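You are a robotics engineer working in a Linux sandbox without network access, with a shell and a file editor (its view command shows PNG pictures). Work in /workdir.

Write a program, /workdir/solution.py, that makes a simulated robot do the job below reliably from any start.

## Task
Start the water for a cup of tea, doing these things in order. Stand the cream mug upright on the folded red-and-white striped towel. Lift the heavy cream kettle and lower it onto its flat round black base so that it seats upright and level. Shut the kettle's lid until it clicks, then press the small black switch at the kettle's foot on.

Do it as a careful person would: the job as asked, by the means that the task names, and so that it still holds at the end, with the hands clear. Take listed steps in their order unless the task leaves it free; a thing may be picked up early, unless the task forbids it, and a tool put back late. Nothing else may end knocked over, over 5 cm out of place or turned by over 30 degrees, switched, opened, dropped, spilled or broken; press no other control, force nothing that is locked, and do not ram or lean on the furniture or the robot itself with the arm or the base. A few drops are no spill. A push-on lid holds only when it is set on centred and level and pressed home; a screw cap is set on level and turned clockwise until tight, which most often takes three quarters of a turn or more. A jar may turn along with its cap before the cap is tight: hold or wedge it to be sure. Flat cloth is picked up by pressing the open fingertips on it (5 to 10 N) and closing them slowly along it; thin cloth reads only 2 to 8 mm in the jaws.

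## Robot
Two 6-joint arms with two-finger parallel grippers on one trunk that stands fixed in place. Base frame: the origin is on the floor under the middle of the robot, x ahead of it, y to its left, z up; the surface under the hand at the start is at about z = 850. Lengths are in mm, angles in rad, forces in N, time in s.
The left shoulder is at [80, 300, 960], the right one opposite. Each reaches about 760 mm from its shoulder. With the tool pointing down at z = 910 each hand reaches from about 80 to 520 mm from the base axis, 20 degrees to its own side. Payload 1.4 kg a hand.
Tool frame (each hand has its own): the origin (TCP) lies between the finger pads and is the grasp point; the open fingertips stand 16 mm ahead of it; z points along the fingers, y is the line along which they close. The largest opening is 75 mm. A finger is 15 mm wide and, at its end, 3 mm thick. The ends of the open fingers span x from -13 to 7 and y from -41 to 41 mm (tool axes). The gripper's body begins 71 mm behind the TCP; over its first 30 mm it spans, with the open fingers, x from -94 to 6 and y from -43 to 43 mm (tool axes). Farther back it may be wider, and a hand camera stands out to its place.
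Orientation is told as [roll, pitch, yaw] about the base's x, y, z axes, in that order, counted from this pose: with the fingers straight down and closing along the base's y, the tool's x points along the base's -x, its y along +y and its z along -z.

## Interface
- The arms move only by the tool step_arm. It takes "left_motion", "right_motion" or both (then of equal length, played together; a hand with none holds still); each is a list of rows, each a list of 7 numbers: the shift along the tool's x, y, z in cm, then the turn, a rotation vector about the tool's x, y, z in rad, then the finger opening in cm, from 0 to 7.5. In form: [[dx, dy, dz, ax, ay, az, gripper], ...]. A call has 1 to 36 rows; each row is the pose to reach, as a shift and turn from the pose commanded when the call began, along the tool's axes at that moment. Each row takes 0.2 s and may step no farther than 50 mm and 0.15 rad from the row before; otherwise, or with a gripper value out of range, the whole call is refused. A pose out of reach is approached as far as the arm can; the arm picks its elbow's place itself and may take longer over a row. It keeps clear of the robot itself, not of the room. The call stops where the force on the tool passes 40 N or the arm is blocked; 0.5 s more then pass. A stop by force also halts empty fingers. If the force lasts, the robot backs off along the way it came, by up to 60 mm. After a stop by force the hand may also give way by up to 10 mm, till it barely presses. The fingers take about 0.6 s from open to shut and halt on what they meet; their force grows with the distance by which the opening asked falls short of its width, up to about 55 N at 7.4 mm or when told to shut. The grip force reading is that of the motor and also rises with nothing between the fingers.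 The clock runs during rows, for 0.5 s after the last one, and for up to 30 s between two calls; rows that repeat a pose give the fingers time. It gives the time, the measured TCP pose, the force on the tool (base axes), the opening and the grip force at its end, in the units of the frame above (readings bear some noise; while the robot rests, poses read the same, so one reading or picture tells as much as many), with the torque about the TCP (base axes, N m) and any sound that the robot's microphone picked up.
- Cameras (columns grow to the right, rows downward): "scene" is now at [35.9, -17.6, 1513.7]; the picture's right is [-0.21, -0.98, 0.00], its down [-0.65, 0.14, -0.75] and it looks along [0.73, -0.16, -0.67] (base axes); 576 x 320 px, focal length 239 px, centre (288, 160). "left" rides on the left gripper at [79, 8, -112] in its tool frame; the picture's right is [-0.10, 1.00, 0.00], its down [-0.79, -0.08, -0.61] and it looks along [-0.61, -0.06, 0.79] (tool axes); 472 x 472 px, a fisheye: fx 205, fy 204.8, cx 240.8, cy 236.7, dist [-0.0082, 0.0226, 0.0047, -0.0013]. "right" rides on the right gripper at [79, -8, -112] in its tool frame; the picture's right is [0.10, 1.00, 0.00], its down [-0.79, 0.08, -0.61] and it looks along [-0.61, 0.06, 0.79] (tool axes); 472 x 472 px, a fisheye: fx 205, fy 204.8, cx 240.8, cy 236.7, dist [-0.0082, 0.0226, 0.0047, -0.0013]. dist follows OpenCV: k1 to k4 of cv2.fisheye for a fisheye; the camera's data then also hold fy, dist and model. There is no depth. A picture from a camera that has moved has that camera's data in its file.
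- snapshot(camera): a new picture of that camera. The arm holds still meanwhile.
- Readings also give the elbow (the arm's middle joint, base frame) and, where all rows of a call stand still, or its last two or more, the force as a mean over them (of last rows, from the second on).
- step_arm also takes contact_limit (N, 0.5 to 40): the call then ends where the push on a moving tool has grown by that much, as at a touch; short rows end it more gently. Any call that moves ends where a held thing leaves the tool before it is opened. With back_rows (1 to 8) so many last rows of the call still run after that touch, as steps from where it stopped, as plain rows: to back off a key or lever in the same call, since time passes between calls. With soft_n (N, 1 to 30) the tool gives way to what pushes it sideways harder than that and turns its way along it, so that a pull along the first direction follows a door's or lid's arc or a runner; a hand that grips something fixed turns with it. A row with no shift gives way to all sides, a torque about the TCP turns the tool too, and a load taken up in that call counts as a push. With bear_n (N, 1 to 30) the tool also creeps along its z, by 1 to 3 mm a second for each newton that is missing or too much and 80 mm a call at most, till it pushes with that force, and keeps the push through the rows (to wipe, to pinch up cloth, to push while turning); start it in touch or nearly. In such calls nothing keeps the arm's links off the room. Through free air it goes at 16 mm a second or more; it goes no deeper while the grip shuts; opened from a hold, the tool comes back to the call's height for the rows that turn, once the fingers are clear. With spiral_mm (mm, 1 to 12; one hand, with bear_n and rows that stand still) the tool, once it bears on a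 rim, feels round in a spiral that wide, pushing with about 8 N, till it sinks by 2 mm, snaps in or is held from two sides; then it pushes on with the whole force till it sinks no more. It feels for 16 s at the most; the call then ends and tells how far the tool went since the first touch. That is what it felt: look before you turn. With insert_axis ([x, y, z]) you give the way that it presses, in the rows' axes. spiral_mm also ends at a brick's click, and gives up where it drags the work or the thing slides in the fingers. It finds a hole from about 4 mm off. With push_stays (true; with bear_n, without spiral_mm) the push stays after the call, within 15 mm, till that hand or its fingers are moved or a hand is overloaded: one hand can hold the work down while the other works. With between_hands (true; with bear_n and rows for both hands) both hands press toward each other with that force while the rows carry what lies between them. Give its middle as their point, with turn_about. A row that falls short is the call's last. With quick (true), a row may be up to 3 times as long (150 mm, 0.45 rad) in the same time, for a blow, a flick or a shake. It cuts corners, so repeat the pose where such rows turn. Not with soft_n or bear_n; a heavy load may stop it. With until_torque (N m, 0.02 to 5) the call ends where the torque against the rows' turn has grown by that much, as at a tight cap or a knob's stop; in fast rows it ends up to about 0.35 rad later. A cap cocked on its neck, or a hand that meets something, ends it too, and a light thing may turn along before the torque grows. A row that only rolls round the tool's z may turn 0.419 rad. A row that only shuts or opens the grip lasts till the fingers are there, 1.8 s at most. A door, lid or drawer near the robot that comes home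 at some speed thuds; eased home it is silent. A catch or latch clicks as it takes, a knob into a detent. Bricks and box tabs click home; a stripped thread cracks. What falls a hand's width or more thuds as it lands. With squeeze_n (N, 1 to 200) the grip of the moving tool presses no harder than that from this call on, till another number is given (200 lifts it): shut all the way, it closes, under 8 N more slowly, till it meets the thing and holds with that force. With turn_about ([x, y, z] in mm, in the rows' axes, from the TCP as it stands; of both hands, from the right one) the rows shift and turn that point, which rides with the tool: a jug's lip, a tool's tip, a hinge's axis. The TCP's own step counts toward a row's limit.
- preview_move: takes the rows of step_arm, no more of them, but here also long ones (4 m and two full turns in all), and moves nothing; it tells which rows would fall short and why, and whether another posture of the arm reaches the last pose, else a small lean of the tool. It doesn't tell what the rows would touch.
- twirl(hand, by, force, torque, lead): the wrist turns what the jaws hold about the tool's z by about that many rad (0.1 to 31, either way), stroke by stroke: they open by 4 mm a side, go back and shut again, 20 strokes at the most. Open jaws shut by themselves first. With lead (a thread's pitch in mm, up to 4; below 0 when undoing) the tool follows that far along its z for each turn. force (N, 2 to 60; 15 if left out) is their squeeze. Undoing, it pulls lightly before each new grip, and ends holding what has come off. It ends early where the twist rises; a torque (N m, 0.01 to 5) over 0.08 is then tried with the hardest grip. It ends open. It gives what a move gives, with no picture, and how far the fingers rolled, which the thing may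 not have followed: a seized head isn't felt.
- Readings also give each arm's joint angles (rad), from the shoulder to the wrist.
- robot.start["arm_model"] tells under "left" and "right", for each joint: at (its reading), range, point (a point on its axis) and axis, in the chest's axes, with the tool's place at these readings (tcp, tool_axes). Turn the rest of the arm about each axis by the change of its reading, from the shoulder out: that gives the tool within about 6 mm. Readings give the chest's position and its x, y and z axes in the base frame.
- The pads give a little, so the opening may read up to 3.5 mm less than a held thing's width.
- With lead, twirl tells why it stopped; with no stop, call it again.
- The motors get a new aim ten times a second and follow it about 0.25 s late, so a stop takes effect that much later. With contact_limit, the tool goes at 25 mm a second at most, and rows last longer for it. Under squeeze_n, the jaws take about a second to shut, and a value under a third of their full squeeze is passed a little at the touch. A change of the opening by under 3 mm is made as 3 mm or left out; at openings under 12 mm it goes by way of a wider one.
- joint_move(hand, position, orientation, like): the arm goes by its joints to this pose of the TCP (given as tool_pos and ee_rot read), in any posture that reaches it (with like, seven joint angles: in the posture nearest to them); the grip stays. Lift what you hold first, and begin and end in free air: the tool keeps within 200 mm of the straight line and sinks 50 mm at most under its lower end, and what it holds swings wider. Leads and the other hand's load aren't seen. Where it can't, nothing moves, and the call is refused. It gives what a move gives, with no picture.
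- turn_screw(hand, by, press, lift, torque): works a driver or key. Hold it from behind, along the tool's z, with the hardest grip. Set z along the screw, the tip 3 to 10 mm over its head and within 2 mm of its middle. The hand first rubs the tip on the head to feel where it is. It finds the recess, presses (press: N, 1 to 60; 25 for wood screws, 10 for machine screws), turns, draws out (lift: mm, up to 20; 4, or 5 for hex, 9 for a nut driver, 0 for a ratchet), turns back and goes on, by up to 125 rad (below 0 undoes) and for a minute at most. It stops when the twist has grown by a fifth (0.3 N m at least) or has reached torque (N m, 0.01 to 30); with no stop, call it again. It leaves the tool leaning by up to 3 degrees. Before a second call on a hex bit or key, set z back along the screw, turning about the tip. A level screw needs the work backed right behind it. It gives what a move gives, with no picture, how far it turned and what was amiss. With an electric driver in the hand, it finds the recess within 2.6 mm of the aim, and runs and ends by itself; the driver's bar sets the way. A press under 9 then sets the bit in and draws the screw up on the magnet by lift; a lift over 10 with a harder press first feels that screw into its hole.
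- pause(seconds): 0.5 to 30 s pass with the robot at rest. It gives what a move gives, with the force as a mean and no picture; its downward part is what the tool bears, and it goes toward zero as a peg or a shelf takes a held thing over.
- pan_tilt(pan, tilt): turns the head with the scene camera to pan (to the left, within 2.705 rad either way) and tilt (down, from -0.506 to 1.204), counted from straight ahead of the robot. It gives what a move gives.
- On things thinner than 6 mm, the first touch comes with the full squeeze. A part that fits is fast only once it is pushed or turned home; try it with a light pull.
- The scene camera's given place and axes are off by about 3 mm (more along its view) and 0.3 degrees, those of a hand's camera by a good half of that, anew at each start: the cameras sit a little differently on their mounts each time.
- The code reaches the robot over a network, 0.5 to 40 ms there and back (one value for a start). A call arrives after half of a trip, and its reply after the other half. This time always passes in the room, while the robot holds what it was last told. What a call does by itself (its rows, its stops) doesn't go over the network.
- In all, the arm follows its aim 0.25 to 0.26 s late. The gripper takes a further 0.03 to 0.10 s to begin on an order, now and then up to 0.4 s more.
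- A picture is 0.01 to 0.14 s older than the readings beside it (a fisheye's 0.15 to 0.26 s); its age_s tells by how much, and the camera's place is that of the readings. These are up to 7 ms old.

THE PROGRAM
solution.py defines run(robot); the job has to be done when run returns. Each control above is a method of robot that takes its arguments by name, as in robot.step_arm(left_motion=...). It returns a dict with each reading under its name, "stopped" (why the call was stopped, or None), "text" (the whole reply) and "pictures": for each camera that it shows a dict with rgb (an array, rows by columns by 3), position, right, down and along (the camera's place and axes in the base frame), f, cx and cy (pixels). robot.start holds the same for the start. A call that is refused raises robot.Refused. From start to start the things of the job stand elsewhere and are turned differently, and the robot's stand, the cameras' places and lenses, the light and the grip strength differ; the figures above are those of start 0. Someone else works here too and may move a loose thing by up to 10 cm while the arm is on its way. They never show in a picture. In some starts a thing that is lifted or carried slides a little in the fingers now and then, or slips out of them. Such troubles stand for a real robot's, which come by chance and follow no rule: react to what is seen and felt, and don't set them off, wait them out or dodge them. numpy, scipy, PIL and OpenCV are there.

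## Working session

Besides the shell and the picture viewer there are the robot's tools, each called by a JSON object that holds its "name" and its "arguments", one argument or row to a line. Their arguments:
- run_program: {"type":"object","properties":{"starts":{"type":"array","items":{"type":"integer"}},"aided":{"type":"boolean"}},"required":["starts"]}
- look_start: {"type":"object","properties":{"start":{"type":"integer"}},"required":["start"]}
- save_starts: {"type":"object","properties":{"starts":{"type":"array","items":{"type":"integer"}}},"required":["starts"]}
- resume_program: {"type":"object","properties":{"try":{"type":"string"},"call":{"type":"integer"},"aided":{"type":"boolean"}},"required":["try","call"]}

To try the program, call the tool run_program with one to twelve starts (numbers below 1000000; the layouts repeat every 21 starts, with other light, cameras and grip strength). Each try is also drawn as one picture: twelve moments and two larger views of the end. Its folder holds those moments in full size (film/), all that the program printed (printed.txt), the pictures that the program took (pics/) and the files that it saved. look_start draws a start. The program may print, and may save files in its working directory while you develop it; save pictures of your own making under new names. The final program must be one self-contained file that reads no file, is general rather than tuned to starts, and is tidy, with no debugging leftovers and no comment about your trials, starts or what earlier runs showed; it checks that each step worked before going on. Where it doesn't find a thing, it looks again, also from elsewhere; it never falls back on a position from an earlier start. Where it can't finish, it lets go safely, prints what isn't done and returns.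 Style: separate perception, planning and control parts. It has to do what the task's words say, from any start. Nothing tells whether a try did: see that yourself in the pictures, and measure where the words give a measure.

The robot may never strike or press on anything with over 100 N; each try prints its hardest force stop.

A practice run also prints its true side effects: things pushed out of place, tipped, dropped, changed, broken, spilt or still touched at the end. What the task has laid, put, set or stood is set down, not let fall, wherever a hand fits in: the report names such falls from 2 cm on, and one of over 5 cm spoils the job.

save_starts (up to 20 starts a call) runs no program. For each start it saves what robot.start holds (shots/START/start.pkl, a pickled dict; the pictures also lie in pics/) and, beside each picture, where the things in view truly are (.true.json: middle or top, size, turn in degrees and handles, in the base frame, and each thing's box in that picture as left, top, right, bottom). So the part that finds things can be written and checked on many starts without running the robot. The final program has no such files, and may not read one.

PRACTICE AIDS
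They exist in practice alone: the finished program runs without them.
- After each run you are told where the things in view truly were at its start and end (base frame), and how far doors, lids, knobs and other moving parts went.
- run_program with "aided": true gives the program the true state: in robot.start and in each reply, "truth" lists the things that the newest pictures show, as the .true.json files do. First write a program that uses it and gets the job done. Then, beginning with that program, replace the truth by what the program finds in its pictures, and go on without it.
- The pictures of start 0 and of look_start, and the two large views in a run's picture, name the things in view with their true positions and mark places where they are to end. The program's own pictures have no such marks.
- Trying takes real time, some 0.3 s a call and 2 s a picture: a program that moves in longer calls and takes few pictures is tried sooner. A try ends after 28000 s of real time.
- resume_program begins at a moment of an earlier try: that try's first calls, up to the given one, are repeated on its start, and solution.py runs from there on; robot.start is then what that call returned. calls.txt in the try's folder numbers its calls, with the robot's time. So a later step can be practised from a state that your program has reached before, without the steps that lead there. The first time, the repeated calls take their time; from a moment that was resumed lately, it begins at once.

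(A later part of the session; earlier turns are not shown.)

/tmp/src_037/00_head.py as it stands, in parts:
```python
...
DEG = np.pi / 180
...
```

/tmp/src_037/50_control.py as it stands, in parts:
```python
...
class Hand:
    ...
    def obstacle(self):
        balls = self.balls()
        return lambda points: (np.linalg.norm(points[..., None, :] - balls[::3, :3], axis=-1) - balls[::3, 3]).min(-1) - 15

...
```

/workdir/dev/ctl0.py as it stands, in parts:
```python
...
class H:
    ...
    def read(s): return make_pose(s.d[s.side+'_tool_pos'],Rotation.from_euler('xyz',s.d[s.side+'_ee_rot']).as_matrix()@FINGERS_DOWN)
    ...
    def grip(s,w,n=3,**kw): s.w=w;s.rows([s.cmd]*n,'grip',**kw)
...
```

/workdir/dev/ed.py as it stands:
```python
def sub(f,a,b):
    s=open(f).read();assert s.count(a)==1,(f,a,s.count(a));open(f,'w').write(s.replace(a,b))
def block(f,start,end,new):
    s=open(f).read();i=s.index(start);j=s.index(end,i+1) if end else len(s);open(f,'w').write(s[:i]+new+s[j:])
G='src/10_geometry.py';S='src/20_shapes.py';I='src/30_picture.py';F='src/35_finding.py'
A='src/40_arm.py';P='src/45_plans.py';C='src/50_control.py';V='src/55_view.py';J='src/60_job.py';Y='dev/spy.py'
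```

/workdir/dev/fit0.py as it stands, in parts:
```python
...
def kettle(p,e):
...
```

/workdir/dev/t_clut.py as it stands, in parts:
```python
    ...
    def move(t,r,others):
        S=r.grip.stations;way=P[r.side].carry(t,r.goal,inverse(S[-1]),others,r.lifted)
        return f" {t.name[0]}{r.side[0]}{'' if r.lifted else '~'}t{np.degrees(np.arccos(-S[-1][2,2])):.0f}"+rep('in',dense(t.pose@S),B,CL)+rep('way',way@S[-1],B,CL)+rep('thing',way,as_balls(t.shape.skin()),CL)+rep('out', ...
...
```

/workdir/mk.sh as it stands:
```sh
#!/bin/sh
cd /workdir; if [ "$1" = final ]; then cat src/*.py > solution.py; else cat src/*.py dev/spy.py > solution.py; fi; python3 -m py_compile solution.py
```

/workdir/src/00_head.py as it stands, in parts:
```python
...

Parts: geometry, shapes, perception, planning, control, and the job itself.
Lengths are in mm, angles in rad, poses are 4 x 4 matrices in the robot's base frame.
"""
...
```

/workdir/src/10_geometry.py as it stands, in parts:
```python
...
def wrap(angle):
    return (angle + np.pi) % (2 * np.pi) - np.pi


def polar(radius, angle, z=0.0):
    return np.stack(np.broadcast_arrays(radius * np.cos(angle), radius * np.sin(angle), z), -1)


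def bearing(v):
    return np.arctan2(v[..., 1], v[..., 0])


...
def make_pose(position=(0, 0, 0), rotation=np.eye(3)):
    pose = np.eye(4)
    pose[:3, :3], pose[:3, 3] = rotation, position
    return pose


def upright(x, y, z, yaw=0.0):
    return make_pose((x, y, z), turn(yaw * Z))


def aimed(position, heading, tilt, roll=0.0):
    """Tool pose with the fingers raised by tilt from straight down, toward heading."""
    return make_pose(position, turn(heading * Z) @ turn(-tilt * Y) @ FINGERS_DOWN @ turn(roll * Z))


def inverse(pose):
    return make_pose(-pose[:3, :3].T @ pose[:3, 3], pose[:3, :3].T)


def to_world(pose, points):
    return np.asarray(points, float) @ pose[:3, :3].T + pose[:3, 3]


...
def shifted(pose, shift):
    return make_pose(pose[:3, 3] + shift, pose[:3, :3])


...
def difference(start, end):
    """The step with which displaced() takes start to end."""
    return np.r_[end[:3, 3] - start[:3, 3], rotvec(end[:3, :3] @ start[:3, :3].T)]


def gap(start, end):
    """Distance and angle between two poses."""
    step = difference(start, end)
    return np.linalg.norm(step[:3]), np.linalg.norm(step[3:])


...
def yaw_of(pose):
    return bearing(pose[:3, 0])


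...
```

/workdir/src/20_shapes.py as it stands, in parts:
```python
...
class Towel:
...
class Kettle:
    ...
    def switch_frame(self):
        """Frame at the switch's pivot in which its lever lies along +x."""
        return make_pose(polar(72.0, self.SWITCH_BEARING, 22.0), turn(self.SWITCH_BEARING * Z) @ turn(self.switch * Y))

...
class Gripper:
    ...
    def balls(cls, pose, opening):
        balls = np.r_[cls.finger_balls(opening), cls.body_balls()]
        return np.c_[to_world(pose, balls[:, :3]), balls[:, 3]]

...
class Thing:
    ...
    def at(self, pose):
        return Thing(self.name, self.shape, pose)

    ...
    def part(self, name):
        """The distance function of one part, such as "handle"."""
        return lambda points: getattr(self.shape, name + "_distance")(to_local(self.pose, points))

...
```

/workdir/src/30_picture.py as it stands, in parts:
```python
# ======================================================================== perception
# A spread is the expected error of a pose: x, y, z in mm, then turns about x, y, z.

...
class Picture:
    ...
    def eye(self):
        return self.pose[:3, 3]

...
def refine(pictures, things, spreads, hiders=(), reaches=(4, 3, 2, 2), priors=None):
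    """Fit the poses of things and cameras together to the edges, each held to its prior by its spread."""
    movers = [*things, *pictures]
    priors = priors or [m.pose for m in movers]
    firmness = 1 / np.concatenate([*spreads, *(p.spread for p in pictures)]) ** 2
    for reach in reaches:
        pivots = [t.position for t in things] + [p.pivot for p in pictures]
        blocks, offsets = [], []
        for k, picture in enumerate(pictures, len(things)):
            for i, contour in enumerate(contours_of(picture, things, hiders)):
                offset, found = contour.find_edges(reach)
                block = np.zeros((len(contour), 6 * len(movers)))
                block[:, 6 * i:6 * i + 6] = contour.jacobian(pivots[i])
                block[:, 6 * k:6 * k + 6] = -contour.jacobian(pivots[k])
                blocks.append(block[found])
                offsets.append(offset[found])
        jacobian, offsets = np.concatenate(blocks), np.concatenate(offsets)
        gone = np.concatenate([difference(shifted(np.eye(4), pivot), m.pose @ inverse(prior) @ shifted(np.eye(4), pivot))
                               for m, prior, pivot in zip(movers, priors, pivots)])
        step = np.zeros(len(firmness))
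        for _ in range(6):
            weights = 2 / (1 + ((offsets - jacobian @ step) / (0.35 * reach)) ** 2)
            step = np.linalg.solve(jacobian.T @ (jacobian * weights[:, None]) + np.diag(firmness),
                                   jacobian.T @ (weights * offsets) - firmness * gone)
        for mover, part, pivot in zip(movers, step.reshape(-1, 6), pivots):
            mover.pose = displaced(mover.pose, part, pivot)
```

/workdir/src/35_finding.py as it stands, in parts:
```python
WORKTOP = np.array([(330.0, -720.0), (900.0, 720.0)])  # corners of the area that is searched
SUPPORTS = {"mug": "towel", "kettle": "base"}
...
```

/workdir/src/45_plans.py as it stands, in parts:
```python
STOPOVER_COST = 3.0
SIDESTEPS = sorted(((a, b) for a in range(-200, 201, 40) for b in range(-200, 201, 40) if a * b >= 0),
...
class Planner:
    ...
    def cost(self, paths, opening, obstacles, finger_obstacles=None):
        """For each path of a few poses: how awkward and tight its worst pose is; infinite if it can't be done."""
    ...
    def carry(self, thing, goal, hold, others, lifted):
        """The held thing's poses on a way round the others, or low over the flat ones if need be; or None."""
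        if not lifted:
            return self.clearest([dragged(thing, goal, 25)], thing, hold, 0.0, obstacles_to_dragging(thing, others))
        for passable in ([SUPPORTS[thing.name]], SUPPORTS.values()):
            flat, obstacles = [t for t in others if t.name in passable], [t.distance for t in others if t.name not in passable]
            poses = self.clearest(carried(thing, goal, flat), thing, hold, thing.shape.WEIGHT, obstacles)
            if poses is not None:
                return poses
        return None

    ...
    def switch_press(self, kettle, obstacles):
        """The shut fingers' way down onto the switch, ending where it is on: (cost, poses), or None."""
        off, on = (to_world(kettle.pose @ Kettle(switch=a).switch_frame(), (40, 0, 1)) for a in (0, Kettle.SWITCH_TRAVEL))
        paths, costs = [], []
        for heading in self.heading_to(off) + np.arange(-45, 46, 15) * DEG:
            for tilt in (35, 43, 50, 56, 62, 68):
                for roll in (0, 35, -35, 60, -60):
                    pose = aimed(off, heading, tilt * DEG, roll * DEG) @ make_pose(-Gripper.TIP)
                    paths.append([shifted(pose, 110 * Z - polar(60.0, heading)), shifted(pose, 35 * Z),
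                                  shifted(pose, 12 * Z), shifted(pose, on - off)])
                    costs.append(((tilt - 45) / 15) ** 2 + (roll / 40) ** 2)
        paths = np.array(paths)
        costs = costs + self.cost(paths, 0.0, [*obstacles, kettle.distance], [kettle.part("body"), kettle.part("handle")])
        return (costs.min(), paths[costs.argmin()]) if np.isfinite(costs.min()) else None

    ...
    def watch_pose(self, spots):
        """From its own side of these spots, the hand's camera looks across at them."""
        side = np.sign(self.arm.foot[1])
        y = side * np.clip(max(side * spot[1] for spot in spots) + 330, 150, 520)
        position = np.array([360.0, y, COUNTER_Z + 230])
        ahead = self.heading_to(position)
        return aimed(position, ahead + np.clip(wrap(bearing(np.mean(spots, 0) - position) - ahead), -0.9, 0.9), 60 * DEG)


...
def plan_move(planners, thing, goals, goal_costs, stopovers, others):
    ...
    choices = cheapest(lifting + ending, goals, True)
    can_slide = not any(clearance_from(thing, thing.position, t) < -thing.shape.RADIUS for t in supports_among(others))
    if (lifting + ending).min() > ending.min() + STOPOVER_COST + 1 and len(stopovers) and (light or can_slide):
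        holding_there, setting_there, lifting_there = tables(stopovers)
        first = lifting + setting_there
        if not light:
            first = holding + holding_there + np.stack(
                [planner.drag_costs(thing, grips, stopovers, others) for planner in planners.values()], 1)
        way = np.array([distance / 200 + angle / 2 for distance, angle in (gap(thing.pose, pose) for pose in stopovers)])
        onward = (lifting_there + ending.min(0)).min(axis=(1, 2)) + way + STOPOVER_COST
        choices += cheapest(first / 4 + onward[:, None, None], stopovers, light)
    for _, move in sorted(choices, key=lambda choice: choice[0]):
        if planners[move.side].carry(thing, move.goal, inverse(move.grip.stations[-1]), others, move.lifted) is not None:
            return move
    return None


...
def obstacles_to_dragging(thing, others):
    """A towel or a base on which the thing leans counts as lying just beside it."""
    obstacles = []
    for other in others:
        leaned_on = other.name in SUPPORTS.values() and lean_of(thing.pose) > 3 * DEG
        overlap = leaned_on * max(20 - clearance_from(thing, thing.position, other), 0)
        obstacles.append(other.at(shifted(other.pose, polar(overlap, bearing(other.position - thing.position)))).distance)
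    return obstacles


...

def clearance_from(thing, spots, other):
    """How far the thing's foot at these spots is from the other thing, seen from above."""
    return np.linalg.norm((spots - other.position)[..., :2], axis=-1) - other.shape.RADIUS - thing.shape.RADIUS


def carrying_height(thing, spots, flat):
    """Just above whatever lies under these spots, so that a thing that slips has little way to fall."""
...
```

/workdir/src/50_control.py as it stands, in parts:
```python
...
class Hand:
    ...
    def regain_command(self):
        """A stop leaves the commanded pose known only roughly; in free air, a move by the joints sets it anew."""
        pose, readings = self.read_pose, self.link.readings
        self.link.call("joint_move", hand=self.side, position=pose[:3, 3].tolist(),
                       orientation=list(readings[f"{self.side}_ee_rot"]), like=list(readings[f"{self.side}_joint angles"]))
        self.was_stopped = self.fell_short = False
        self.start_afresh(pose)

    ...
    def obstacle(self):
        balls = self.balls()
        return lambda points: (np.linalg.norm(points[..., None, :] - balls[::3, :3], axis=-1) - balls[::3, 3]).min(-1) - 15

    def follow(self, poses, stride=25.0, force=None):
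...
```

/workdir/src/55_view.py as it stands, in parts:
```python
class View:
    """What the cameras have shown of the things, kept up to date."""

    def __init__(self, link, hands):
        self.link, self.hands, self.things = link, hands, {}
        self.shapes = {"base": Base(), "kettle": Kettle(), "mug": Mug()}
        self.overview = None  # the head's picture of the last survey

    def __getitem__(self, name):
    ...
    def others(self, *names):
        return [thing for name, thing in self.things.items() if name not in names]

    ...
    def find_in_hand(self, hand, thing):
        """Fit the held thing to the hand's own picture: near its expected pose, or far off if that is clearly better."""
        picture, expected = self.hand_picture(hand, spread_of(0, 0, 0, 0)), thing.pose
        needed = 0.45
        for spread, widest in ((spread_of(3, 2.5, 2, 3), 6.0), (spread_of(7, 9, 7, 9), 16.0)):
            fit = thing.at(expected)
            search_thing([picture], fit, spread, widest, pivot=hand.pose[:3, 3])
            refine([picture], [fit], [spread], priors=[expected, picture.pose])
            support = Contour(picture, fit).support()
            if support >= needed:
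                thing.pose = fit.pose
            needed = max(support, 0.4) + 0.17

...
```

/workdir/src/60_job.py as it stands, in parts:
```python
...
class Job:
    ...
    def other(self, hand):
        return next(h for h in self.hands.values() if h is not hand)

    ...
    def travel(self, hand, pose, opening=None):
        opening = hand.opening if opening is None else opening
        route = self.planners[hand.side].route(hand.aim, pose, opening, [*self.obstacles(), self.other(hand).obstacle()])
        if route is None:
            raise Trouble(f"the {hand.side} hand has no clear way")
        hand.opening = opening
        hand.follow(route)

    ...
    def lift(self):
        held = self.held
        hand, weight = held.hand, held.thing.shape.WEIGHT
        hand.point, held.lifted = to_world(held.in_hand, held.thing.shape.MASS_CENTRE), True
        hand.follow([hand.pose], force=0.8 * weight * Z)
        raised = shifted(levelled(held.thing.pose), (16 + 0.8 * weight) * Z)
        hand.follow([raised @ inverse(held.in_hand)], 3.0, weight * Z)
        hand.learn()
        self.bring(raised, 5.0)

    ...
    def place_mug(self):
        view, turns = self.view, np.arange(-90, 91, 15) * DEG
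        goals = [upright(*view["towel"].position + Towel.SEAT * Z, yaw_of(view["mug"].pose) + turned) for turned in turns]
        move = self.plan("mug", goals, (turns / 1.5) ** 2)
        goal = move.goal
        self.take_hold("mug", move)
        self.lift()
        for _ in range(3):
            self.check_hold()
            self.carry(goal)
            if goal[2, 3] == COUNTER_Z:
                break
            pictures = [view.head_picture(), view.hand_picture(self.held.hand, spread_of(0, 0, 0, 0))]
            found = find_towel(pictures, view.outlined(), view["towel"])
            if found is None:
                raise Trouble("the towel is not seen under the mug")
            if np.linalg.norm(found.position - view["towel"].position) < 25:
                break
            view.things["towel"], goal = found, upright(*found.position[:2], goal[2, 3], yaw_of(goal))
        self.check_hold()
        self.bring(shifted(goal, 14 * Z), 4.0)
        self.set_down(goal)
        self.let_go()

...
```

```bash
cd /workdir && cp -r src /tmp/src_041 && mv src/55_view.py src/38_view.py && sed -i "s#src/55_view.py#src/38_view.py#" dev/ed.py && python3 - <<'E'
exec(open('dev/ed.py').read())
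sub(I,'''        gone = np.concatenate([difference(shifted(np.eye(4), pivot), m.pose @ inverse(prior) @ shifted(np.eye(4), pivot))
                               for m, prior, pivot in zip(movers, priors, pivots)])''',
'''        gone = np.concatenate([difference(make_pose(pivot), mover.pose @ inverse(prior) @ make_pose(pivot))
                               for mover, prior, pivot in zip(movers, priors, pivots)])''')
sub(P,'''            flat, obstacles = [t for t in others if t.name in passable], [t.distance for t in others if t.name not in passable]
''','''            flat = [other for other in others if other.name in passable]
            obstacles = [other.distance for other in others if other not in flat]
''')
sub(P,'''        off, on = (to_world(kettle.pose @ Kettle(switch=a).switch_frame(), (40, 0, 1)) for a in (0, Kettle.SWITCH_TRAVEL))
''','''        off, on = (to_world(kettle.pose @ Kettle(switch=angle).switch_frame(), (40, 0, 1))
                   for angle in (0, Kettle.SWITCH_TRAVEL))
''')
sub(P,'''        costs = costs + self.cost(paths, 0.0, [*obstacles, kettle.distance], [kettle.part("body"), kettle.part("handle")])
''','''        beside_switch = [kettle.part("body"), kettle.part("handle")]
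        costs = costs + self.cost(paths, 0.0, [*obstacles, kettle.distance], beside_switch)
''')
sub(P,'''        return aimed(position, ahead + np.clip(wrap(bearing(np.mean(spots, 0) - position) - ahead), -0.9, 0.9), 60 * DEG)
''','''        aside = wrap(bearing(np.mean(spots, 0) - position) - ahead)
        return aimed(position, ahead + np.clip(aside, -0.9, 0.9), 60 * DEG)
''')
sub(P,'''        way = np.array([distance / 200 + angle / 2 for distance, angle in (gap(thing.pose, pose) for pose in stopovers)])
''','''        way = np.array([gap(thing.pose, pose) for pose in stopovers]) @ (1 / 200, 1 / 2)
''')
sub(P,'''        if planners[move.side].carry(thing, move.goal, inverse(move.grip.stations[-1]), others, move.lifted) is not None:
''','''        hold = inverse(move.grip.stations[-1])
        if planners[move.side].carry(thing, move.goal, hold, others, move.lifted) is not None:
''')
sub(P,'''        obstacles.append(other.at(shifted(other.pose, polar(overlap, bearing(other.position - thing.position)))).distance)
''','''        away = polar(overlap, bearing(other.position - thing.position))
        obstacles.append(other.at(shifted(other.pose, away)).distance)
''')
sub(C,'''                       orientation=list(readings[f"{self.side}_ee_rot"]), like=list(readings[f"{self.side}_joint angles"]))
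''','''                       orientation=list(readings[f"{self.side}_ee_rot"]),
                       like=list(readings[f"{self.side}_joint angles"]))
''')
sub(C,'''        balls = self.balls()
        return lambda points: (np.linalg.norm(points[..., None, :] - balls[::3, :3], axis=-1) - balls[::3, 3]).min(-1) - 15
''','''        balls = self.balls()[::3] + (0, 0, 0, 15)
        return lambda points: (np.linalg.norm(points[..., None, :] - balls[:, :3], axis=-1) - balls[:, 3]).min(-1)
''')
sub(V,'''"""Fit the held thing to the hand's own picture: near its expected pose, or far off if that is clearly better."""''',
'''"""Fit the held thing to the hand's picture: near its expected pose, or far off if that is clearly better."""''')
sub(J,'''        route = self.planners[hand.side].route(hand.aim, pose, opening, [*self.obstacles(), self.other(hand).obstacle()])
''','''        obstacles = [*self.obstacles(), self.other(hand).obstacle()]
        route = self.planners[hand.side].route(hand.aim, pose, opening, obstacles)
''')
sub(J,'''        held = self.held
        path = self.planners[held.hand.side].carry(held.thing, goal, held.in_hand, self.view.others(held.thing.name), held.lifted)
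''','''        held, others = self.held, self.view.others(self.held.thing.name)
        path = self.planners[held.hand.side].carry(held.thing, goal, held.in_hand, others, held.lifted)
''')
sub(J,'''        goals = [upright(*view["towel"].position + Towel.SEAT * Z, yaw_of(view["mug"].pose) + turned) for turned in turns]
''','''        goals = [upright(*view["towel"].position + Towel.SEAT * Z, yaw) for yaw in yaw_of(view["mug"].pose) + turns]
''')
cf='''def clearance_from(thing, spots, other):
    """How far the thing's foot at these spots is from the other thing, seen from above."""
    return np.linalg.norm((spots - other.position)[..., :2], axis=-1) - other.shape.RADIUS - thing.shape.RADIUS


'''
sub(P,cf,'');open(S,'a').write(cf)
bar='# '+'='*72+' '
sub(I,bar+'perception\n',bar+'perception: fitting outlines to pictures\n')
sub(F,'WORKTOP = np',bar+'perception: finding the things\n\nWORKTOP = np')
sub(V,'class View:',bar+'perception: keeping track\n\nclass View:')
sub(A,bar+'planning\n',bar+'planning: the arm\n')
sub(P,'STOPOVER_COST = 3.0',bar+'planning: grips and ways\n\nSTOPOVER_COST = 3.0')
E
./mk.sh; awk 'length>120{print FILENAME":"FNR": "$0}' src/*.py; tail -c 400 src/20_shapes.py | cat -A | tail -8
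```

```text
        return result$
$
$
def clearance_from(thing, spots, other):$
    """How far the thing's foot at these spots is from the other thing, seen from above."""$
    return np.linalg.norm((spots - other.position)[..., :2], axis=-1) - other.shape.RADIUS - thing.shape.RADIUS$
$
$
```

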